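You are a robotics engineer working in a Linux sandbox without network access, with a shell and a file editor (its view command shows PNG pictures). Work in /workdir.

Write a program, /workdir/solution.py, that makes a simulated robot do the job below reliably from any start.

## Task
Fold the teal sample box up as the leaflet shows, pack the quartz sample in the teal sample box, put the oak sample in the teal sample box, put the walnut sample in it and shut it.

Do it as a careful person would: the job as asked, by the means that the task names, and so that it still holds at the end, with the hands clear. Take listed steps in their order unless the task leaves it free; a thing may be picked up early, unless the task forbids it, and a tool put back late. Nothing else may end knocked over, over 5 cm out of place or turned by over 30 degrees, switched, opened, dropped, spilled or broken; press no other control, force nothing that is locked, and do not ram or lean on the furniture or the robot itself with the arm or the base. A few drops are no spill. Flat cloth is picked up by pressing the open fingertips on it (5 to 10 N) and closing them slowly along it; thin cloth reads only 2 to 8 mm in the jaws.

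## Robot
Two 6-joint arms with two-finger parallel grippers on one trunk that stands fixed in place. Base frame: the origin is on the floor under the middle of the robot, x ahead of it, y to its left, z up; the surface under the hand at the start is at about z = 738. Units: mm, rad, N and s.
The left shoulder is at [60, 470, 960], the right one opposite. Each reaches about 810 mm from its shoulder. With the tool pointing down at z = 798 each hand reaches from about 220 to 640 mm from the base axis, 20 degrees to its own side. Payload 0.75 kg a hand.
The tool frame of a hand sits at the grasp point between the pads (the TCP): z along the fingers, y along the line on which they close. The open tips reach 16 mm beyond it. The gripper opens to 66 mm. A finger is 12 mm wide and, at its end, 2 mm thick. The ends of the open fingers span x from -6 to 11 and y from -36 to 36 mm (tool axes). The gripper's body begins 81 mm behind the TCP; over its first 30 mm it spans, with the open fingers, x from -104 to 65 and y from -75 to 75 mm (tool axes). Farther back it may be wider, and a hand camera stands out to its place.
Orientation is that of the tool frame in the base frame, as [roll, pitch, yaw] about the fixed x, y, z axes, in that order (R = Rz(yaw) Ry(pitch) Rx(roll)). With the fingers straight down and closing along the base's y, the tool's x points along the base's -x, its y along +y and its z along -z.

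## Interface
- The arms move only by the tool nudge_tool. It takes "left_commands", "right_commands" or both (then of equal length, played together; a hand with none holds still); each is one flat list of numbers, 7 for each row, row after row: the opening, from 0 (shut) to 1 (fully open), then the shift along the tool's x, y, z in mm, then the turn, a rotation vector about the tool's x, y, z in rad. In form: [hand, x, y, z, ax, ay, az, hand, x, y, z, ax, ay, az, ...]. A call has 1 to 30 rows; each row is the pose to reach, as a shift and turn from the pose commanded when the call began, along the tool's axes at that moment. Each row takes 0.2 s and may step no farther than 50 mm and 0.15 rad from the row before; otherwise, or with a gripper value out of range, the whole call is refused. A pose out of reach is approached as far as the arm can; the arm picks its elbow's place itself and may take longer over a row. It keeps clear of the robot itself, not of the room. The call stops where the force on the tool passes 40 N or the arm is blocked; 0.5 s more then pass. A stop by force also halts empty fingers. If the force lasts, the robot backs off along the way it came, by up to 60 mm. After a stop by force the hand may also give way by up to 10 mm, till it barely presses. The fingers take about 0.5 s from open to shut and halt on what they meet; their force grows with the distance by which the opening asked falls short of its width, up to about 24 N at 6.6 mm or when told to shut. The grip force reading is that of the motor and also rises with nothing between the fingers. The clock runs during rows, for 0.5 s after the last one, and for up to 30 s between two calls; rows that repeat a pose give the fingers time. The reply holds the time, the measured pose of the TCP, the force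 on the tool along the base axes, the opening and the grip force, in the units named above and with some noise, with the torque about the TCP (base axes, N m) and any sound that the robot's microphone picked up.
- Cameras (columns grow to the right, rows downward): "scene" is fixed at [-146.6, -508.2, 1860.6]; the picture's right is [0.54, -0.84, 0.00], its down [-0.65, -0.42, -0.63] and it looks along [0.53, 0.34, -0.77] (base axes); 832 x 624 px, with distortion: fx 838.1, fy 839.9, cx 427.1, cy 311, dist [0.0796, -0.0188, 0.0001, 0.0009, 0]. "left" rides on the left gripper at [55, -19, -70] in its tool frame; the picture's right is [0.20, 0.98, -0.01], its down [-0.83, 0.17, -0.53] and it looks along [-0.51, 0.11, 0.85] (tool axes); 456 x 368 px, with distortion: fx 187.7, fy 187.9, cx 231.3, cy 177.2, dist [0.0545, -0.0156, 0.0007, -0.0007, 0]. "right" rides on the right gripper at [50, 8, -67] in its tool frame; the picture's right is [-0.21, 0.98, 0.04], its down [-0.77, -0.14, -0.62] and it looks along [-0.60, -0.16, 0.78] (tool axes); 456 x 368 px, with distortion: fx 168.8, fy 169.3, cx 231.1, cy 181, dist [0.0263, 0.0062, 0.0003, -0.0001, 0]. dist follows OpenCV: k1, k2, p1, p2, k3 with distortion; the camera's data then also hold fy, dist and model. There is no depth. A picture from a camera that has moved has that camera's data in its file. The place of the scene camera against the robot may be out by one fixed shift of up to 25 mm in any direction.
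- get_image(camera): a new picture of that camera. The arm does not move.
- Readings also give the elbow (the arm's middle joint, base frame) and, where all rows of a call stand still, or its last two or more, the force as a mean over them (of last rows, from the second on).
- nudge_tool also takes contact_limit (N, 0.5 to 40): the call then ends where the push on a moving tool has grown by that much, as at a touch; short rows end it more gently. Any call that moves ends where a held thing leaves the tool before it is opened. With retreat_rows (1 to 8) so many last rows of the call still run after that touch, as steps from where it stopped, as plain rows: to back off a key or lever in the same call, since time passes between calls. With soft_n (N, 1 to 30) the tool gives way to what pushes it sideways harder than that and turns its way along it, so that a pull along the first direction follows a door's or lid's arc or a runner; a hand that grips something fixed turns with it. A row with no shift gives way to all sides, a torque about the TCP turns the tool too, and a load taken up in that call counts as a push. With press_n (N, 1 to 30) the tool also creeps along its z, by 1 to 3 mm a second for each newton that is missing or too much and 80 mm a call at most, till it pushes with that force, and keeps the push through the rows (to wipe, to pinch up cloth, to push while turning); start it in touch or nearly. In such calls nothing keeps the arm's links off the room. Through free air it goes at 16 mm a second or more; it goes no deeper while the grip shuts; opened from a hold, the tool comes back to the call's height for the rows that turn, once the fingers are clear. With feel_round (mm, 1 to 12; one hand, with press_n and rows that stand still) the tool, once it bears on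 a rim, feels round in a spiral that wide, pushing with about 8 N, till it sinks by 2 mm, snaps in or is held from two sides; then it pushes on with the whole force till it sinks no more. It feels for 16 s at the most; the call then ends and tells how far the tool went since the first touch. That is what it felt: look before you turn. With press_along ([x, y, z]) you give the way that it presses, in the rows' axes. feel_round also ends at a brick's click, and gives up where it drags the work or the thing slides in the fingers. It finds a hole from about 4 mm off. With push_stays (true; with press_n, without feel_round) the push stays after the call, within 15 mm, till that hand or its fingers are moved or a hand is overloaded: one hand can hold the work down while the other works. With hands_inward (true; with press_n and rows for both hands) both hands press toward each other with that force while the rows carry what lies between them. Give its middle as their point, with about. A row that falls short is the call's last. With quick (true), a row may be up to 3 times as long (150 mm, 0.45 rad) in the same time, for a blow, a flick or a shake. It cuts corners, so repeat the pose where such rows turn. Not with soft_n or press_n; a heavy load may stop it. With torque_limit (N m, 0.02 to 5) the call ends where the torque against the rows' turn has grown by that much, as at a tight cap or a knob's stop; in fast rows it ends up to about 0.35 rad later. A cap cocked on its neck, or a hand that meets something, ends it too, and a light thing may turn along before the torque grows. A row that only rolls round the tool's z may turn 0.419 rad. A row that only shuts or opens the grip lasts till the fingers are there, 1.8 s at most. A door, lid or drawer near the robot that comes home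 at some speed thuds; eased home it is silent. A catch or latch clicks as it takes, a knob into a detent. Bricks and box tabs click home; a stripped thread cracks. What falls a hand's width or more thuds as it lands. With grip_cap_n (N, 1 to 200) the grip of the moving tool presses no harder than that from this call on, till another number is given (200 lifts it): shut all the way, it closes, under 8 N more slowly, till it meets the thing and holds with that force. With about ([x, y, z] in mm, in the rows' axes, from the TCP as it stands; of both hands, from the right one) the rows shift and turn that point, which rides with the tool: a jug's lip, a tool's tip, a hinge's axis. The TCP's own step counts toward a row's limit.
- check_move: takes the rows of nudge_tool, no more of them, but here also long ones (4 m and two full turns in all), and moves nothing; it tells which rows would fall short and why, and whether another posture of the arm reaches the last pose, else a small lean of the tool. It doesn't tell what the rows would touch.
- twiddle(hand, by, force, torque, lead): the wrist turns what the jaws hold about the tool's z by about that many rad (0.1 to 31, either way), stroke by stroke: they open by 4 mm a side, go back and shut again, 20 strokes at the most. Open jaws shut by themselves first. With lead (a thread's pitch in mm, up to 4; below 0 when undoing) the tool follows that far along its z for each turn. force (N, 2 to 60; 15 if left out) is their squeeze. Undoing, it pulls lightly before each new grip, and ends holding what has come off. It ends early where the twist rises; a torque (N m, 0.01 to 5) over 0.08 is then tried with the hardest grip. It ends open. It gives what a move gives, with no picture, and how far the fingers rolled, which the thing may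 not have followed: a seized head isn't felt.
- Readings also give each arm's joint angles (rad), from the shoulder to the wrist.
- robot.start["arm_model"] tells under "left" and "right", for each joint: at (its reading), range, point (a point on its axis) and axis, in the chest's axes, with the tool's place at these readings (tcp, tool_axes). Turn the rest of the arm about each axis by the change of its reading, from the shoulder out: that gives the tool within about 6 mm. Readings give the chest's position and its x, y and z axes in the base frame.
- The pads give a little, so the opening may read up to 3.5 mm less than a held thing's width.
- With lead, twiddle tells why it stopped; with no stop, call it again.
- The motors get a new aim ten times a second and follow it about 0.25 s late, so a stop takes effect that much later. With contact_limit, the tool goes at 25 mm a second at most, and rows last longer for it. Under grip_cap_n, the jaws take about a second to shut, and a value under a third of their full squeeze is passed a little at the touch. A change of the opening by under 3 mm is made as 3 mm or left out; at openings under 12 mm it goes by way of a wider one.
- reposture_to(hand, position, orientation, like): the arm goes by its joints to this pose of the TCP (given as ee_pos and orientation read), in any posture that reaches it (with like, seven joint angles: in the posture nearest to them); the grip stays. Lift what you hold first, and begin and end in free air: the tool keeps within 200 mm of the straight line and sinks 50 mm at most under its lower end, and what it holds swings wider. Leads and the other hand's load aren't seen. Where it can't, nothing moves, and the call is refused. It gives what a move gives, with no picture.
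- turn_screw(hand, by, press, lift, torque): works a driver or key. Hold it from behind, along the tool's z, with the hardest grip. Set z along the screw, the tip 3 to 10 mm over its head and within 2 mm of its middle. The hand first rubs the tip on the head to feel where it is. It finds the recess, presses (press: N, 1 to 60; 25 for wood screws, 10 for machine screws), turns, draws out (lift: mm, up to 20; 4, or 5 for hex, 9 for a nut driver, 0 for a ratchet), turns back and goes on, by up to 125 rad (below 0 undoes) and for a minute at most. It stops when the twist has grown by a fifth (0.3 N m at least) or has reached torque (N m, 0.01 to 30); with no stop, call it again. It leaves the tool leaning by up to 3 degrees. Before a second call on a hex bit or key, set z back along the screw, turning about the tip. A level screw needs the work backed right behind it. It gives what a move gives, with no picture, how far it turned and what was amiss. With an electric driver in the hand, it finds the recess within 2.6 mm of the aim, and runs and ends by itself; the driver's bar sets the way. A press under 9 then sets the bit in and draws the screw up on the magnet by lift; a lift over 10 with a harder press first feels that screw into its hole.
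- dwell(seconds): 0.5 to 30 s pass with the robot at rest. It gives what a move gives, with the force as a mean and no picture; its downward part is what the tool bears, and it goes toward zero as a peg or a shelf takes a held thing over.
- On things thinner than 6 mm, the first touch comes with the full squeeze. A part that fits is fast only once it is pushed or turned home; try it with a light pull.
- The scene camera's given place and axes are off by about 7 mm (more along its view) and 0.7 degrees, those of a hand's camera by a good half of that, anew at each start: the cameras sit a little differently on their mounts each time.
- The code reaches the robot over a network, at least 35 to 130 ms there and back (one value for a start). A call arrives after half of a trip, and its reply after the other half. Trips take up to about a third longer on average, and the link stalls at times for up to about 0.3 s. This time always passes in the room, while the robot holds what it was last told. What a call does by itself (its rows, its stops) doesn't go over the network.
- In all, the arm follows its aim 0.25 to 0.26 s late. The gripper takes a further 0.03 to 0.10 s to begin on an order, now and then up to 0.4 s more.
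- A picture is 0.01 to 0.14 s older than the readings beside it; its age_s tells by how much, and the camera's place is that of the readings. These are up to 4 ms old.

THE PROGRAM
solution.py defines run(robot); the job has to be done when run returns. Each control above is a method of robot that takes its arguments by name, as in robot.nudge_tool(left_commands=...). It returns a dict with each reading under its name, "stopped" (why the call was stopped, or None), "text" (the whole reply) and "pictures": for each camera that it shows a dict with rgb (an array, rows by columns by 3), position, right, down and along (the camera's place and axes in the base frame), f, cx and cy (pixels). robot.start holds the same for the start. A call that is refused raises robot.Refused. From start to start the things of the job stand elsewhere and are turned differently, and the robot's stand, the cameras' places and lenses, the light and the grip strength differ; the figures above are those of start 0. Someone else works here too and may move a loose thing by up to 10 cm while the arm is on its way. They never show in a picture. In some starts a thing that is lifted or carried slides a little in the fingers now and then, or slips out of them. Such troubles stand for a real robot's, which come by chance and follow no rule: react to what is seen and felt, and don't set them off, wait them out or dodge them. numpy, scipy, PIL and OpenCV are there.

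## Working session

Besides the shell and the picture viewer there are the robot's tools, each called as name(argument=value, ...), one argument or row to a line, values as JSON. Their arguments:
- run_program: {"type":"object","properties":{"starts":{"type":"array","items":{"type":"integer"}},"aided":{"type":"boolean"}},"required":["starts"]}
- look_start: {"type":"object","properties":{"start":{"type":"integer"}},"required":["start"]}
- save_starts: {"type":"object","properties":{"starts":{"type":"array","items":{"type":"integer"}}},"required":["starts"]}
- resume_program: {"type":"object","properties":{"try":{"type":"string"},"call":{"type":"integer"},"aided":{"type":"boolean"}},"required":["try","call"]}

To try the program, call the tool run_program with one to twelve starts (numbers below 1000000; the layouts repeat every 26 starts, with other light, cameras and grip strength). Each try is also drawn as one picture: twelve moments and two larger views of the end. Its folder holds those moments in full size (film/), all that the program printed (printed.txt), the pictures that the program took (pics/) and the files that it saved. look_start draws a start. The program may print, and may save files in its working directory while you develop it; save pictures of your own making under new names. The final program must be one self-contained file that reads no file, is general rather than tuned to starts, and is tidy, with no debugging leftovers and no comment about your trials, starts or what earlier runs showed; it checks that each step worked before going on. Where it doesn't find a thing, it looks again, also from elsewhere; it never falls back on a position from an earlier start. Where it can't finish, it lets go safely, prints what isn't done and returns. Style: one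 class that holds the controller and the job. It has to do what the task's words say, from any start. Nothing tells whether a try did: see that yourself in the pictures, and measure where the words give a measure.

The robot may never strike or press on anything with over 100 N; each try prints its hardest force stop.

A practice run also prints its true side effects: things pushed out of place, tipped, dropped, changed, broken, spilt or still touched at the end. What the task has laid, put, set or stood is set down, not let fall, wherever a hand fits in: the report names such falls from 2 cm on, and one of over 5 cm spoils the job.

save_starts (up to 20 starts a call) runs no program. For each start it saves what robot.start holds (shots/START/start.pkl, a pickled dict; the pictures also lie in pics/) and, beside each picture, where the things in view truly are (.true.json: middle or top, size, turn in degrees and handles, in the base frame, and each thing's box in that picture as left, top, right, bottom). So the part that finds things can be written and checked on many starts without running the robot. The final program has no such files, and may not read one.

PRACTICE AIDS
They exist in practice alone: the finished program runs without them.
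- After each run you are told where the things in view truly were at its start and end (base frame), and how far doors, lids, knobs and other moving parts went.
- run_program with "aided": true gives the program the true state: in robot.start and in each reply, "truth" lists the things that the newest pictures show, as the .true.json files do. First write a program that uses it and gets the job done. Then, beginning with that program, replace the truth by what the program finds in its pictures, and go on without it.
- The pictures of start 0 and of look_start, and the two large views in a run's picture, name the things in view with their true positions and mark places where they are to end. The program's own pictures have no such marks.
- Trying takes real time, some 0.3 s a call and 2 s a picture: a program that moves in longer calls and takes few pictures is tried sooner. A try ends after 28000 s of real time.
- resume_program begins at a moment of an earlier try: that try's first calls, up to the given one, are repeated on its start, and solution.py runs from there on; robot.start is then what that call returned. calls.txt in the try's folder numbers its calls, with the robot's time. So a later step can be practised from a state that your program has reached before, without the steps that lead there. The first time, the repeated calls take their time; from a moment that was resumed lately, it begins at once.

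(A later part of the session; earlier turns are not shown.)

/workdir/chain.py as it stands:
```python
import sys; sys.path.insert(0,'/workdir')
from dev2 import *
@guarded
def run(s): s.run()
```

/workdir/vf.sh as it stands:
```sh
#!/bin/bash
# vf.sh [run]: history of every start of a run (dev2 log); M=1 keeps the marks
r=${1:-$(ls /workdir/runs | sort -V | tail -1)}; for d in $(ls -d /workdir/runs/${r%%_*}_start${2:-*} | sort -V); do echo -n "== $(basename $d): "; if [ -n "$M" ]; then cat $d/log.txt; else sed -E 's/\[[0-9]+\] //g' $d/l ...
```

run_program(
  starts=[2,5,7,8,9,10],
  aided=true,
)

```text
start 2: the program ran to its end; ended at 1309 s after 774 calls; force stops 0; side effects: none; picture: runs/084_start2/film.png
truly, at the start (base frame, mm): teal sample box middle [435.0, -33.0, 742.0], turned 48.0 degrees; quartz sample middle [605.0, -239.0, 751.0], turned 38.0 degrees; teal sample box inside top [434.0, -32.0, 744.0], turned 48.0 degrees; oak sample middle [492.0, -299.0, 751.0], turned 63.0 degrees; walnut sample middle [658.0, -313.0, 751.0], turned -18.0 degrees; teal sample box back wall middle [344.0, 48.0, 742.0], turned to -0.0 degrees (shut 90.0, open 0.0); teal sample box left back ear middle [267.0, -40.0, 742.0], turned to 0.0 degrees (shut 90.0, open 0.0); teal sample box right back ear middle [422.0, 135.0, 742.0], turned to 0.0 degrees (shut 90.0, open 0.0); teal sample box left front ear middle [449.0, -202.0, 742.0], turned to -0.0 degrees (shut 90.0, open 0.0); teal sample box lid middle [257.0, 126.0, 742.0], turned to -0.0 degrees (shut 90.0, open 0.0); teal sample box left side middle [358.0, -121.0, 742.0], turned to 0.0 degrees (shut 90.0, open 0.0); teal sample box right side middle [513.0, 54.0, 742.0],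 turned to 0.0 degrees (shut 90.0, open 0.0); teal sample box left lid wing middle [183.0, 48.0, 742.0], turned to 0.0 degrees (shut 90.0, open 0.0); teal sample box right lid wing middle [325.0, 208.0, 742.0], turned to 0.0 degrees (shut 90.0, open 0.0); teal sample box front wall middle [527.0, -115.0, 742.0], turned to -0.0 degrees (shut 90.0, open 0.0); teal sample box inner wall middle [570.0, -153.0, 742.0], turned to -0.0 degrees (shut 90.0, open 0.0)
truly, at the end (base frame, mm): teal sample box inside top [432.0, -99.0, 744.0], turned 0.0 degrees; teal sample box wall top middle [432.0, -194.0, 793.0], turned to 88.6 degrees (shut 90.0, open 0.0); teal sample box front wall middle [432.0, -198.0, 768.0], turned to 89.4 degrees (shut 90.0, open 0.0); teal sample box lid flap middle [432.0, -186.0, 772.0], turned to 87.3 degrees (shut 90.0, open 0.0); teal sample box inner wall middle [432.0, -191.0, 768.0], turned to 90.6 degrees (shut 90.0, open 0.0); teal sample box left lid wing middle [345.0, -98.0, 773.0], turned to 89.8 degrees (shut 90.0, open 0.0); teal sample box left side middle [341.0, -101.0, 768.0], turned to 91.4 degrees (shut 90.0, open 0.0); teal sample box lid middle [432.0, -94.0, 793.0], turned to 92.3 degrees (shut 90.0, open 0.0); teal sample box right lid wing middle [517.0, -97.0, 773.0], turned to 95.7 degrees (shut 90.0, open 0.0); teal sample box right side middle [523.0, -100.0, 768.0], turned to 90.5 degrees (shut 90.0, open 0.0); teal sample box back wall middle [432.0, -3.0, 768.0], turned to 87.5 degrees (shut 90.0, open 0.0)
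truly, parts that move: teal sample box back wall turns from 90 (shut) to 0 (open) degrees: -0 at the start, -6.7 to 90.5 on the way, 87.5 at the end; teal sample box left back ear turns from 90 (shut) to 0 (open) degrees: 0 at the start, -66.9 to 170.4 on the way, 89.5 at the end; teal sample box right back ear turns from 90 (shut) to 0 (open) degrees: 0 at the start, -67.5 to 171.8 on the way, 89.5 at the end; teal sample box left front ear turns from 90 (shut) to 0 (open) degrees: -0 at the start, -66.9 to 167 on the way, 89.6 at the end; teal sample box lid turns from 90 (shut) to 0 (open) degrees: -0 at the start, -2.9 to 92.3 on the way, 92.3 at the end; teal sample box left side turns from 90 (shut) to 0 (open) degrees: 0 at the start, 0 to 157.5 on the way, 91.4 at the end; teal sample box right side turns from 90 (shut) to 0 (open) degrees: 0 at the start, 0 to 157.6 on the way, 90.5 at the end; teal sample box left lid wing turns from 90 (shut) to 0 (open) degrees: 0 at the start, 0 to 162.9 on the way, 89.8 at the end

start 5: the program ran to its end; ended at 1240 s after 754 calls; force stops 1, the hardest at 40 N; side effects: none; picture: runs/084_start5/film.png
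truly, at the start (base frame, mm): teal sample box middle [494.0, 5.0, 745.0], turned -6.0 degrees; quartz sample middle [489.0, -242.0, 754.0], turned 178.0 degrees; teal sample box inside top [494.0, 7.0, 747.0], turned -6.0 degrees; oak sample middle [513.0, -360.0, 754.0], turned -118.0 degrees; walnut sample middle [320.0, -214.0, 754.0], turned 23.0 degrees; teal sample box inner wall middle [475.0, -173.0, 745.0], turned to 0.0 degrees (shut 90.0, open 0.0); teal sample box wall top middle [478.0, -145.0, 745.0], turned to -0.0 degrees (shut 90.0, open 0.0); teal sample box left side middle [377.0, 17.0, 745.0], turned to 0.0 degrees (shut 90.0, open 0.0); teal sample box front wall middle [481.0, -116.0, 745.0], turned to -0.0 degrees (shut 90.0, open 0.0); teal sample box left front ear middle [365.0, -105.0, 745.0], turned to -0.0 degrees (shut 90.0, open 0.0); teal sample box left back ear middle [390.0, 138.0, 745.0], turned to 0.0 degrees (shut 90.0, open 0.0); teal sample box right front ear middle [598.0, -129.0, 745.0], turned to -0.0 degrees (shut 90.0, open 0.0); teal sample box back wall middle [506.0, 127.0, 745.0], turned to -0.0 degrees (shut 90.0, open 0.0); teal sample box left lid wing middle [412.0, 258.0, 745.0], turned to 0.0 degrees (shut 90.0, open 0.0); teal sample box lid middle [518.0, 243.0, 745.0], turned to 0.0 degrees (shut 90.0, open 0.0)
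truly, at the end (base frame, mm): teal sample box middle [417.0, -105.0, 745.0], turned 0.0 degrees; quartz sample middle [422.0, -65.0, 757.0], turned -180.0 degrees; teal sample box inside top [417.0, -103.0, 747.0], turned 0.0 degrees; oak sample middle [455.0, -138.0, 757.0], turned -89.0 degrees; walnut sample middle [319.0, -286.0, 754.0], turned 22.0 degrees; teal sample box lid flap middle [417.0, 192.0, 889.0], turned to 53.9 degrees (shut 90.0, open 0.0); teal sample box left lid wing middle [330.0, 105.0, 839.0], turned to 90.1 degrees (shut 90.0, open 0.0); teal sample box wall top middle [417.0, -199.0, 796.0], turned to 93.9 degrees (shut 90.0, open 0.0); teal sample box lid middle [417.0, 113.0, 820.0], turned to 2.2 degrees (shut 90.0, open 0.0); teal sample box front wall middle [417.0, -202.0, 771.0], turned to 89.5 degrees (shut 90.0, open 0.0); teal sample box inner wall middle [417.0, -195.0, 771.0], turned to 85.3 degrees (shut 90.0, open 0.0); teal sample box right lid wing middle [501.0, 106.0, 838.0], turned to 97.0 degrees (shut 90.0, open 0.0); teal sample box left back ear middle [354.0, -14.0, 770.0], turned to 94.0 degrees (shut 90.0, open 0.0); teal sample box left side middle [326.0, -105.0, 771.0], turned to 91.5 degrees (shut 90.0, open 0.0); teal sample box back wall middle [417.0, 14.0, 758.0], turned to 30.0 degrees (shut 90.0, open 0.0); teal sample box right side middle [508.0, -105.0, 771.0], turned to 90.7 degrees (shut 90.0, open 0.0)
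truly, parts that move: teal sample box inner wall turns from 90 (shut) to 0 (open) degrees: 0 at the start, -0.3 to 110.6 on the way, 85.3 at the end; teal sample box wall top turns from 90 (shut) to 0 (open) degrees: -0 at the start, -0 to 98.6 on the way, 93.9 at the end; teal sample box left side turns from 90 (shut) to 0 (open) degrees: 0 at the start, 0 to 158 on the way, 91.5 at the end; teal sample box front wall turns from 90 (shut) to 0 (open) degrees: -0 at the start, -0 to 90.7 on the way, 89.5 at the end; teal sample box left front ear turns from 90 (shut) to 0 (open) degrees: -0 at the start, -68.3 to 172 on the way, 89.6 at the end; teal sample box left back ear turns from 90 (shut) to 0 (open) degrees: 0 at the start, -68.3 to 172 on the way, 94 at the end; teal sample box right front ear turns from 90 (shut) to 0 (open) degrees: -0 at the start, -61.7 to 172 on the way, 89.6 at the end; teal sample box back wall turns from 90 (shut) to 0 (open) degrees: -0 at the start, -5.9 to 90.6 on the way, 30 at the end

start 7: the program ran to its end; ended at 1144 s after 686 calls; force stops 0; side effects: none; picture: runs/084_start7/film.png
truly, at the start (base frame, mm): teal sample box middle [410.0, 69.0, 735.0], turned -1.0 degrees; quartz sample middle [298.0, -182.0, 743.0], turned 141.0 degrees; teal sample box inside top [410.0, 71.0, 736.0], turned -1.0 degrees; oak sample middle [412.0, -208.0, 743.0], turned 66.0 degrees; walnut sample middle [506.0, -194.0, 743.0], turned 38.0 degrees; teal sample box left side middle [292.0, 71.0, 735.0], turned to 0.0 degrees (shut 90.0, open 0.0); teal sample box left front ear middle [291.0, -51.0, 735.0], turned to -0.0 degrees (shut 90.0, open 0.0); teal sample box front wall middle [408.0, -53.0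, 735.0], turned to -0.0 degrees (shut 90.0, open 0.0); teal sample box wall top middle [407.0, -82.0, 735.0], turned to -0.0 degrees (shut 90.0, open 0.0); teal sample box left back ear middle [294.0, 193.0, 735.0], turned to 0.0 degrees (shut 90.0, open 0.0); teal sample box back wall middle [411.0, 192.0, 735.0], turned to -0.0 degrees (shut 90.0, open 0.0); teal sample box inner wall middle [407.0, -110.0, 735.0], turned to 0.0 degrees (shut 90.0, open 0.0); teal sample box right side middle [527.0, 68.0, 735.0], turned to 0.0 degrees (shut 90.0, open 0.0); teal sample box right front ear middle [525.0, -55.0, 735.0], turned to -0.0 degrees (shut 90.0, open 0.0); teal sample box right back ear middle [528.0, 189.0, 735.0], turned to 0.0 degrees (shut 90.0, open 0.0); teal sample box left lid wing middle [306.0, 314.0, 735.0], turned to 0.0 degrees (shut 90.0, open 0.0)
truly, at the end (base frame, mm): teal sample box middle [421.0, -101.0, 735.0], turned 0.0 degrees; quartz sample middle [307.0, -287.0, 743.0], turned 141.0 degrees; teal sample box inside top [421.0, -99.0, 736.0], turned 0.0 degrees; oak sample middle [428.0, -319.0, 743.0], turned 64.0 degrees; teal sample box lid flap middle [421.0, 190.0, 885.0], turned to 57.5 degrees (shut 90.0, open 0.0); teal sample box left lid wing middle [333.0, 107.0, 831.0], turned to 89.2 degrees (shut 90.0, open 0.0); teal sample box wall top middle [421.0, -194.0, 786.0], turned to 91.3 degrees (shut 90.0, open 0.0); teal sample box lid middle [421.0, 115.0, 812.0], turned to 3.6 degrees (shut 90.0, open 0.0); teal sample box front wall middle [421.0, -198.0, 761.0], turned to 89.5 degrees (shut 90.0, open 0.0); teal sample box inner wall middle [421.0, -191.0, 761.0], turned to 87.9 degrees (shut 90.0, open 0.0);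 teal sample box right lid wing middle [505.0, 107.0, 831.0], turned to 97.4 degrees (shut 90.0, open 0.0); teal sample box left back ear middle [358.0, -8.0, 760.0], turned to 90.9 degrees (shut 90.0, open 0.0); teal sample box left side middle [330.0, -101.0, 761.0], turned to 91.5 degrees (shut 90.0, open 0.0); teal sample box back wall middle [421.0, 18.0, 748.0], turned to 30.6 degrees (shut 90.0, open 0.0); teal sample box right side middle [512.0, -101.0, 761.0], turned to 90.3 degrees (shut 90.0, open 0.0); teal sample box right back ear middle [483.0, -7.0, 760.0], turned to 88.1 degrees (shut 90.0, open 0.0)
truly, parts that move: teal sample box left side turns from 90 (shut) to 0 (open) degrees: 0 at the start, 0 to 157.3 on the way, 91.5 at the end; teal sample box left front ear turns from 90 (shut) to 0 (open) degrees: -0 at the start, -65.9 to 170.6 on the way, 89.6 at the end; teal sample box front wall turns from 90 (shut) to 0 (open) degrees: -0 at the start, -0 to 90.6 on the way, 89.5 at the end; teal sample box wall top turns from 90 (shut) to 0 (open) degrees: -0 at the start, -0 to 97.4 on the way, 91.3 at the end; teal sample box left back ear turns from 90 (shut) to 0 (open) degrees: 0 at the start, -65.9 to 172 on the way, 90.9 at the end; teal sample box back wall turns from 90 (shut) to 0 (open) degrees: -0 at the start, -9.1 to 90.5 on the way, 30.6 at the end; teal sample box inner wall turns from 90 (shut) to 0 (open) degrees: 0 at the start, -0.4 to 113.3 on the way, 87.9 at the end; teal sample box right side turns from 90 (shut) to 0 (open) degrees: 0 at the start, 0 to 157.3 on the way, 90.3 at the end

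start 8: the program ran to its end; ended at 1446 s after 854 calls; force stops 1, the hardest at 42 N; side effects: none; picture: runs/084_start8/film.png
truly, at the start (base frame, mm): teal sample box middle [415.0, 82.0, 732.0], turned 21.0 degrees; quartz sample middle [358.0, -282.0, 740.0], turned 48.0 degrees; teal sample box inside top [415.0, 83.0, 733.0], turned 21.0 degrees; oak sample middle [549.0, -238.0, 740.0], turned 152.0 degrees; walnut sample middle [670.0, -224.0, 740.0], turned -33.0 degrees; teal sample box back wall middle [371.0, 196.0, 732.0], turned to -0.0 degrees (shut 90.0, open 0.0); teal sample box left side middle [306.0, 40.0, 732.0], turned to 0.0 degrees (shut 90.0, open 0.0); teal sample box right side middle [525.0, 124.0, 732.0], turned to 0.0 degrees (shut 90.0, open 0.0); teal sample box front wall middle [459.0, -32.0, 732.0], turned to -0.0 degrees (shut 90.0, open 0.0); teal sample box left back ear middle [262.0, 153.0, 732.0], turned to 0.0 degrees (shut 90.0, open 0.0); teal sample box right back ear middle [481.0, 238.0, 732.0], turned to 0.0 degrees (shut 90.0, open 0.0); teal sample box wall top middle [470.0, -59.0, 732.0], turned to -0.0 degrees (shut 90.0, open 0.0); teal sample box left front ear middle [350.0, -75.0, 732.0], turned to -0.0 degrees (shut 90.0, open 0.0); teal sample box right front ear middle [569.0, 10.0, 732.0], turned to -0.0 degrees (shut 90.0, open 0.0); teal sample box inner wall middle [480.0, -86.0, 732.0], turned to 0.0 degrees (shut 90.0, open 0.0); teal sample box lid middle [329.0, 305.0, 732.0], turned to -0.0 degrees (shut 90.0, open 0.0)
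truly, at the end (base frame, mm): teal sample box wall top middle [437.0, -191.0, 783.0], turned to 91.3 degrees (shut 90.0, open 0.0); teal sample box front wall middle [437.0, -194.0, 758.0], turned to 89.5 degrees (shut 90.0, open 0.0); teal sample box lid flap middle [437.0, -183.0, 761.0], turned to 87.0 degrees (shut 90.0, open 0.0); teal sample box inner wall middle [437.0, -187.0, 758.0], turned to 87.9 degrees (shut 90.0, open 0.0); teal sample box left lid wing middle [347.0, -96.0, 762.0], turned to 89.1 degrees (shut 90.0, open 0.0); teal sample box left side middle [344.0, -100.0, 758.0], turned to 91.2 degrees (shut 90.0, open 0.0); teal sample box lid middle [435.0, -90.0, 783.0], turned to 92.7 degrees (shut 90.0, open 0.0); teal sample box right side middle [526.0, -95.0, 758.0], turned to 91.1 degrees (shut 90.0, open 0.0); teal sample box back wall middle [432.0, 0.0, 758.0], turned to 87.5 degrees (shut 90.0, open 0.0)
truly, parts that move: teal sample box back wall turns from 90 (shut) to 0 (open) degrees: -0 at the start, -4.3 to 90.5 on the way, 87.5 at the end; teal sample box left side turns from 90 (shut) to 0 (open) degrees: 0 at the start, 0 to 161.8 on the way, 91.2 at the end; teal sample box right side turns from 90 (shut) to 0 (open) degrees: 0 at the start, 0 to 157.3 on the way, 91.1 at the end; teal sample box front wall turns from 90 (shut) to 0 (open) degrees: -0 at the start, -0 to 90.5 on the way, 89.5 at the end; teal sample box left back ear turns from 90 (shut) to 0 (open) degrees: 0 at the start, -78.9 to 166.4 on the way, 89.5 at the end; teal sample box right back ear turns from 90 (shut) to 0 (open) degrees: 0 at the start, -66.3 to 172 on the way, 89.5 at the end; teal sample box wall top turns from 90 (shut) to 0 (open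) degrees: -0 at the start, -0 to 97.6 on the way, 91.3 at the end; teal sample box left front ear turns from 90 (shut) to 0 (open) degrees: -0 at the start, -78.9 to 168 on the way, 89.6 at the end

start 9: the program ran to its end; ended at 590 s after 354 calls; force stops 0; side effects: none; picture: runs/084_start9/film.png
truly, at the start (base frame, mm): teal sample box middle [357.0, 150.0, 734.0], turned -9.0 degrees; quartz sample middle [579.0, -69.0, 742.0], turned -98.0 degrees; teal sample box inside top [357.0, 152.0, 735.0], turned -9.0 degrees; oak sample middle [455.0, -96.0, 742.0], turned 64.0 degrees; walnut sample middle [298.0, -151.0, 742.0], turned -96.0 degrees; teal sample box inner wall middle [329.0, -27.0, 734.0], turned to 0.0 degrees (shut 90.0, open 0.0); teal sample box wall top middle [333.0, 1.0, 734.0], turned to -0.0 degrees (shut 90.0, open 0.0); teal sample box left side middle [241.0, 168.0, 734.0], turned to 0.0 degrees (shut 90.0, open 0.0); teal sample box front wall middle [338.0, 29.0, 734.0], turned to -0.0 degrees (shut 90.0, open 0.0); teal sample box left front ear middle [222.0, 47.0, 734.0], turned to -0.0 degrees (shut 90.0, open 0.0); teal sample box right side middle [472.0, 132.0, 734.0], turned to 0.0 degrees (shut 90.0, open 0.0); teal sample box back wall middle [376.0, 271.0, 734.0], turned to -0.0 degrees (shut 90.0, open 0.0); teal sample box right front ear middle [453.0, 11.0, 734.0], turned to -0.0 degrees (shut 90.0, open 0.0); teal sample box left back ear middle [260.0, 288.0, 734.0], turned to 0.0 degrees (shut 90.0, open 0.0); teal sample box right back ear middle [491.0, 252.0, 734.0], turned to 0.0 degrees (shut 90.0, open 0.0); teal sample box lid middle [394.0, 386.0, 734.0], turned to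 0.0 degrees (shut 90.0, open 0.0)
truly, at the end (base frame, mm): teal sample box middle [357.0, 150.0, 734.0], turned -9.0 degrees; quartz sample middle [579.0, -69.0, 742.0], turned -98.0 degrees; teal sample box inside top [357.0, 152.0, 735.0], turned -9.0 degrees; oak sample middle [455.0, -96.0, 742.0], turned 64.0 degrees; walnut sample middle [298.0, -151.0, 742.0], turned -96.0 degrees; teal sample box lid flap middle [412.0, 497.0, 734.0], turned to 0.0 degrees (shut 90.0, open 0.0); teal sample box lid middle [394.0, 386.0, 734.0], turned to 0.0 degrees (shut 90.0, open 0.0); teal sample box right lid wing middle [501.0, 373.0, 734.0], turned to 0.0 degrees (shut 90.0, open 0.0); teal sample box left lid wing middle [289.0, 406.0, 734.0], turned to 0.0 degrees (shut 90.0, open 0.0); teal sample box back wall middle [376.0, 271.0, 734.0], turned to -0.0 degrees (shut 90.0, open 0.0); teal sample box right back ear middle [491.0, 252.0, 734.0], turned to 0.0 degrees (shut 90.0, open 0.0); teal sample box left back ear middle [260.0, 288.0, 734.0], turned to 0.0 degrees (shut 90.0, open 0.0); teal sample box inner wall middle [329.0, -27.0, 734.0], turned to 0.0 degrees (shut 90.0, open 0.0); teal sample box wall top middle [333.0, 1.0, 734.0], turned to -0.0 degrees (shut 90.0, open 0.0); teal sample box right front ear middle [453.0, 11.0, 734.0], turned to -0.0 degrees (shut 90.0, open 0.0); teal sample box right side middle [472.0, 132.0, 734.0], turned to 0.0 degrees (shut 90.0, open 0.0)
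truly, parts that move: teal sample box inner wall turns from 90 (shut) to 0 (open) degrees: 0 at the start, 0 to 0 on the way, 0 at the end; teal sample box wall top turns from 90 (shut) to 0 (open) degrees: -0 at the start, -0 to -0 on the way, -0 at the end; teal sample box left side turns from 90 (shut) to 0 (open) degrees: 0 at the start, 0 to 0 on the way, 0 at the end; teal sample box front wall turns from 90 (shut) to 0 (open) degrees: -0 at the start, -0 to -0 on the way, -0 at the end; teal sample box left front ear turns from 90 (shut) to 0 (open) degrees: -0 at the start, -0 to -0 on the way, -0 at the end; teal sample box right side turns from 90 (shut) to 0 (open) degrees: 0 at the start, 0 to 0 on the way, 0 at the end; teal sample box back wall turns from 90 (shut) to 0 (open) degrees: -0 at the start, -0 to -0 on the way, -0 at the end; teal sample box right front ear turns from 90 (shut) to 0 (open) degrees: -0 at the start, -0 to -0 on the way, -0 at the end

start 10: the program ran to its end; ended at 1396 s after 841 calls; force stops 0; side effects: none; picture: runs/084_start10/film.png
truly, at the start (base frame, mm): teal sample box middle [355.0, 171.0, 735.0], turned -8.0 degrees; quartz sample middle [505.0, -158.0, 744.0], turned -180.0 degrees; teal sample box inside top [355.0, 173.0, 737.0], turned -8.0 degrees; oak sample middle [399.0, -270.0, 744.0], turned 115.0 degrees; walnut sample middle [355.0, -81.0, 744.0], turned -114.0 degrees; teal sample box right side middle [471.0, 154.0, 735.0], turned to 0.0 degrees (shut 90.0, open 0.0); teal sample box back wall middle [373.0, 292.0, 735.0], turned to -0.0 degrees (shut 90.0, open 0.0); teal sample box left side middle [239.0, 188.0, 735.0], turned to 0.0 degrees (shut 90.0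, open 0.0); teal sample box front wall middle [337.0, 50.0, 735.0], turned to -0.0 degrees (shut 90.0, open 0.0); teal sample box right back ear middle [489.0, 275.0, 735.0], turned to 0.0 degrees (shut 90.0, open 0.0); teal sample box left back ear middle [257.0, 309.0, 735.0], turned to 0.0 degrees (shut 90.0, open 0.0); teal sample box wall top middle [333.0, 22.0, 735.0], turned to -0.0 degrees (shut 90.0, open 0.0); teal sample box right front ear middle [453.0, 33.0, 735.0], turned to -0.0 degrees (shut 90.0, open 0.0); teal sample box inner wall middle [329.0, -6.0, 735.0], turned to 0.0 degrees (shut 90.0, open 0.0); teal sample box left front ear middle [222.0, 67.0, 735.0], turned to -0.0 degrees (shut 90.0, open 0.0); teal sample box lid middle [390.0, 408.0, 735.0], turned to 0.0 degrees (shut 90.0, open 0.0)
truly, at the end (base frame, mm): teal sample box inside top [428.0, -100.0, 737.0], turned 1.0 degrees; teal sample box wall top middle [430.0, -195.0, 786.0], turned to 92.7 degrees (shut 90.0, open 0.0); teal sample box front wall middle [430.0, -199.0, 761.0], turned to 89.5 degrees (shut 90.0, open 0.0); teal sample box lid flap middle [430.0, -187.0, 764.0], turned to 86.9 degrees (shut 90.0, open 0.0); teal sample box inner wall middle [430.0, -191.0, 761.0], turned to 86.5 degrees (shut 90.0, open 0.0); teal sample box left lid wing middle [341.0, -100.0, 766.0], turned to 89.8 degrees (shut 90.0, open 0.0); teal sample box left side middle [337.0, -104.0, 761.0], turned to 91.4 degrees (shut 90.0, open 0.0); teal sample box lid middle [428.0, -95.0, 786.0], turned to 92.8 degrees (shut 90.0, open 0.0); teal sample box right side middle [520.0, -100.0, 761.0], turned to 89.6 degrees (shut 90.0, open 0.0); teal sample box back wall middle [426.0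, -4.0, 761.0], turned to 87.6 degrees (shut 90.0, open 0.0)
truly, parts that move: teal sample box right side turns from 90 (shut) to 0 (open) degrees: 0 at the start, 0 to 151.2 on the way, 89.6 at the end; teal sample box back wall turns from 90 (shut) to 0 (open) degrees: -0 at the start, -5.9 to 90.5 on the way, 87.6 at the end; teal sample box left side turns from 90 (shut) to 0 (open) degrees: 0 at the start, 0 to 158.1 on the way, 91.4 at the end; teal sample box front wall turns from 90 (shut) to 0 (open) degrees: -0 at the start, -0 to 90.5 on the way, 89.5 at the end; teal sample box right back ear turns from 90 (shut) to 0 (open) degrees: 0 at the start, -43.8 to 170.5 on the way, 89.4 at the end; teal sample box left back ear turns from 90 (shut) to 0 (open) degrees: 0 at the start, -68.7 to 172 on the way, 90.3 at the end; teal sample box wall top turns from 90 (shut) to 0 (open) degrees: -0 at the start, -0 to 98.1 on the way, 92.7 at the end; teal sample box right front ear turns from 90 (shut) to 0 (open) degrees: -0 at the start, -43.8 to 171.9 on the way, 89.6 at the end
```

```bash
cd /workdir && ./vf.sh; df -h /workdir | tail -1
```

```text
== 084_start2: cal0.95 cal0.96 cal0.98 poke+17 Ls:88 preRs:4/9 poke+16 Rs:83 Rs:90 Rfe:88 Lfe:88 drag: poke-0 fw?:0,wt0 poke+4 fw:35/45,wt15/6 fw:49,wt11 (325 heard: click, click) roll_front:fw91,wt88 Rbe:92 Lbe:89 drag: preRw:3 drag: poke+15 Rw:96 preLw:5 poke-39 Lw?:38 Lw:92 poke+33 flap:57 lift_lid:bw12/17,5/-0,X+3 raise_back:bw26/31,lid9/4,X+3 :X+3 put_inq slid-0/0 put_inq: put_ino slid-/1 put_ino: put_inw slid-/-0 put_inw: put_inw slid-/-2 tuck_lid:bw88,103/92,flap57/87 <774 ! The box is folded, packed and shut.> END 774 
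== 084_start5: cal0.89 cal0.91 parkw slid-/0 parkq slid-/3 cal0.97 poke+23 Ls:87 preRs:5/9 poke+19 Rs:84 Rs:90 Rfe:88/91 Lfe:84 Lfe:92 poke+4 fw:38/45,wt13/6 fw:44/48,wt13/9 (326 heard: click, click) roll_front:fw91,wt93/90 drag: Rbe:92 Lbe:86 Lbe:93 <425 ! drag: stopped in row 8 (left hand): the force on the tool passed its limit at 40 N> drag?: drag: preRw:3 poke+16 Rw:98 preLw:2/6,X+3 poke-41 Lw?:40 Lw:94,X+3 drag:X+3 poke+21 flap:55 lift_lid:bw13/16,3/-0,X+3 raise_back:bw30,lid2,X+3 :X+3 put_inq slid-2/0 put_inq:X+3 put_ino slid-/-0 put_ino:X+3 <754 ! Stopped: the walnut sample is not to be seen. Not done: pack the walnut sample, shut the box.> END 754 
== 084_start7: cal0.95 cal0.98 parkq slid-1/1 parko slid-/-0 parkw slid-/1 cal0.99 poke+29 Ls:88 preRs:10 Rs:84 Rs:90 Rfe:90 Lfe:85 Lfe:92 poke+4 fw:38/45,wt13/6 fw:33/48,wt22/9 fw:30,wt18/15 (347 heard: click, click) roll_front:fw92/90,wt92/90 drag: Rbe:89 Lbe:90 drag: preRw:4 drag: poke+19 Rw:98 preLw:2/6 poke-41 Lw?:40 Lw:94 poke+38 flap:58 lift_lid:bw16,0 raise_back:bw28/31,lid7/4 : <686 ! Stopped: the quartz sample is not to be seen. Not done: pack the quartz sample, pack the oak sample, pack the walnut sample, shut the box.> END 686 
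== 084_start8: cal0.87 cal0.91 parko slid-/-1 cal0.94 poke+12 Ls:84 <130 ! fold flat: stopped in row 2 (right hand): the force on the tool passed its limit at 42 N> Ls?:94 drag: preRs:12/9 Rs:82 Rs:90 Rfe:86 Lfe:90 poke+3 fw:38/45,wt13/7 fw:50,wt9 (355 heard: click, click) roll_front:fw88,wt66/90 Rbe:91 Lbe:89 drag: preRw:2 poke+19 Rw:96 preLw:1/6 poke-40 Lw?:37/40 Lw:48 Lw:55 Lw:90 poke+21 flap:58 lift_lid:bw16,0 raise_back:bw30,lid3 : put_inq (701 quartz moved 74) <702 ! put in: no hold on the quartz sample> put_inq?: put_inq slid2/-0 put_inq: put_ino slid-/0 put_ino: put_inw slid-/-2 tilt5 put_inw: put_inw slid-/0 tuck_lid:bw90,100/93,flap58/87 <854 ! The box is folded, packed and shut.> END 854 
== 084_start9: cal0.99 cal0.97 parkw <35 ! park: the walnut sample does not stay where it was seen> parkw <63 ! park: the walnut sample does not stay where it was seen> parkw <91 ! park: the walnut sample does not stay where it was seen> parkw <119 ! park: the walnut sample does not stay where it was seen> parkw <147 ! park: the walnut sample does not stay where it was seen> parkw <175 ! park: the walnut sample does not stay where it was seen> parkw <203 ! park: the walnut sample does not stay where it was seen> parkw <231 ! park: the walnut sample does not stay where it was seen> parkw <259 ! park: the walnut sample does not stay where it was seen> parkw <287 ! park: the walnut sample does not stay where it was seen> parkw <315 ! park: the walnut sample does not stay where it was seen> parkw <343 ! park: the walnut sample does not stay where it was seen> <354 ! Stopped: a sample stays in the way. Not done: lay out the flat box, fold the box up, pack the quartz sample, pack the oak sample, pack the walnut samp> END 354 
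== 084_start10: cal0.91 cal0.90 parko slid-/2 parkw slid-/0 parkq slid-1/4 cal0.91 poke+28 Ls:87 preRs:6/8 poke+20 Rs:84 Rs:89 Rfe:89 Lfe:87/90 poke+4 fw:42/45,wt10/6 (307 left tool) (312 heard: click, click) roll_front:fw90,wt86/90 drag: Rbe:90 Lbe:87 Lbe:94 drag: preRw:2/5,X+4 drag:X+4 poke+16 Rw:97,X+3 preLw:3/6,X+3 poke-42 Lw?:44,X+3 Lw:92,X+4 poke+31 flap:60/57,X+3 lift_lid:bw16,0,X+3 raise_back:bw28,lid3,X+4 :X+4 put_inq slid-1/0 put_inq:X+4 put_ino slid-/-1 put_ino:X+4 put_inw <727 ! put in: the walnut sample does not stay where it was seen> put_inw?:X+4 put_inw <764 ! put in: the walnut sample does not stay where it was seen> put_inw?:X+4 put_inw slid-/1 tuck_lid:bw90/88,94,flap60/87,X+4 <841 ! The box is folded, packed and shut.> END 841 
/dev/vda        252G  7.4G   74G  10% /
```

```bash
cd /workdir && ls && wc -l box.py dev2.py chain.py
```

```text
__pycache__
box.py
cam.py
chain.py
dev.py
dev0.py
dev2.py
job.py
job_064.py
job_077.py
job_old.py
kin.py
motion.py
pics
runs
shape.py
shots
sight.py
solution.py
spot.py
start0
tools
v.sh
va.sh
vf.sh
 1619 box.py
  107 dev2.py
    4 chain.py
 1730 total
```

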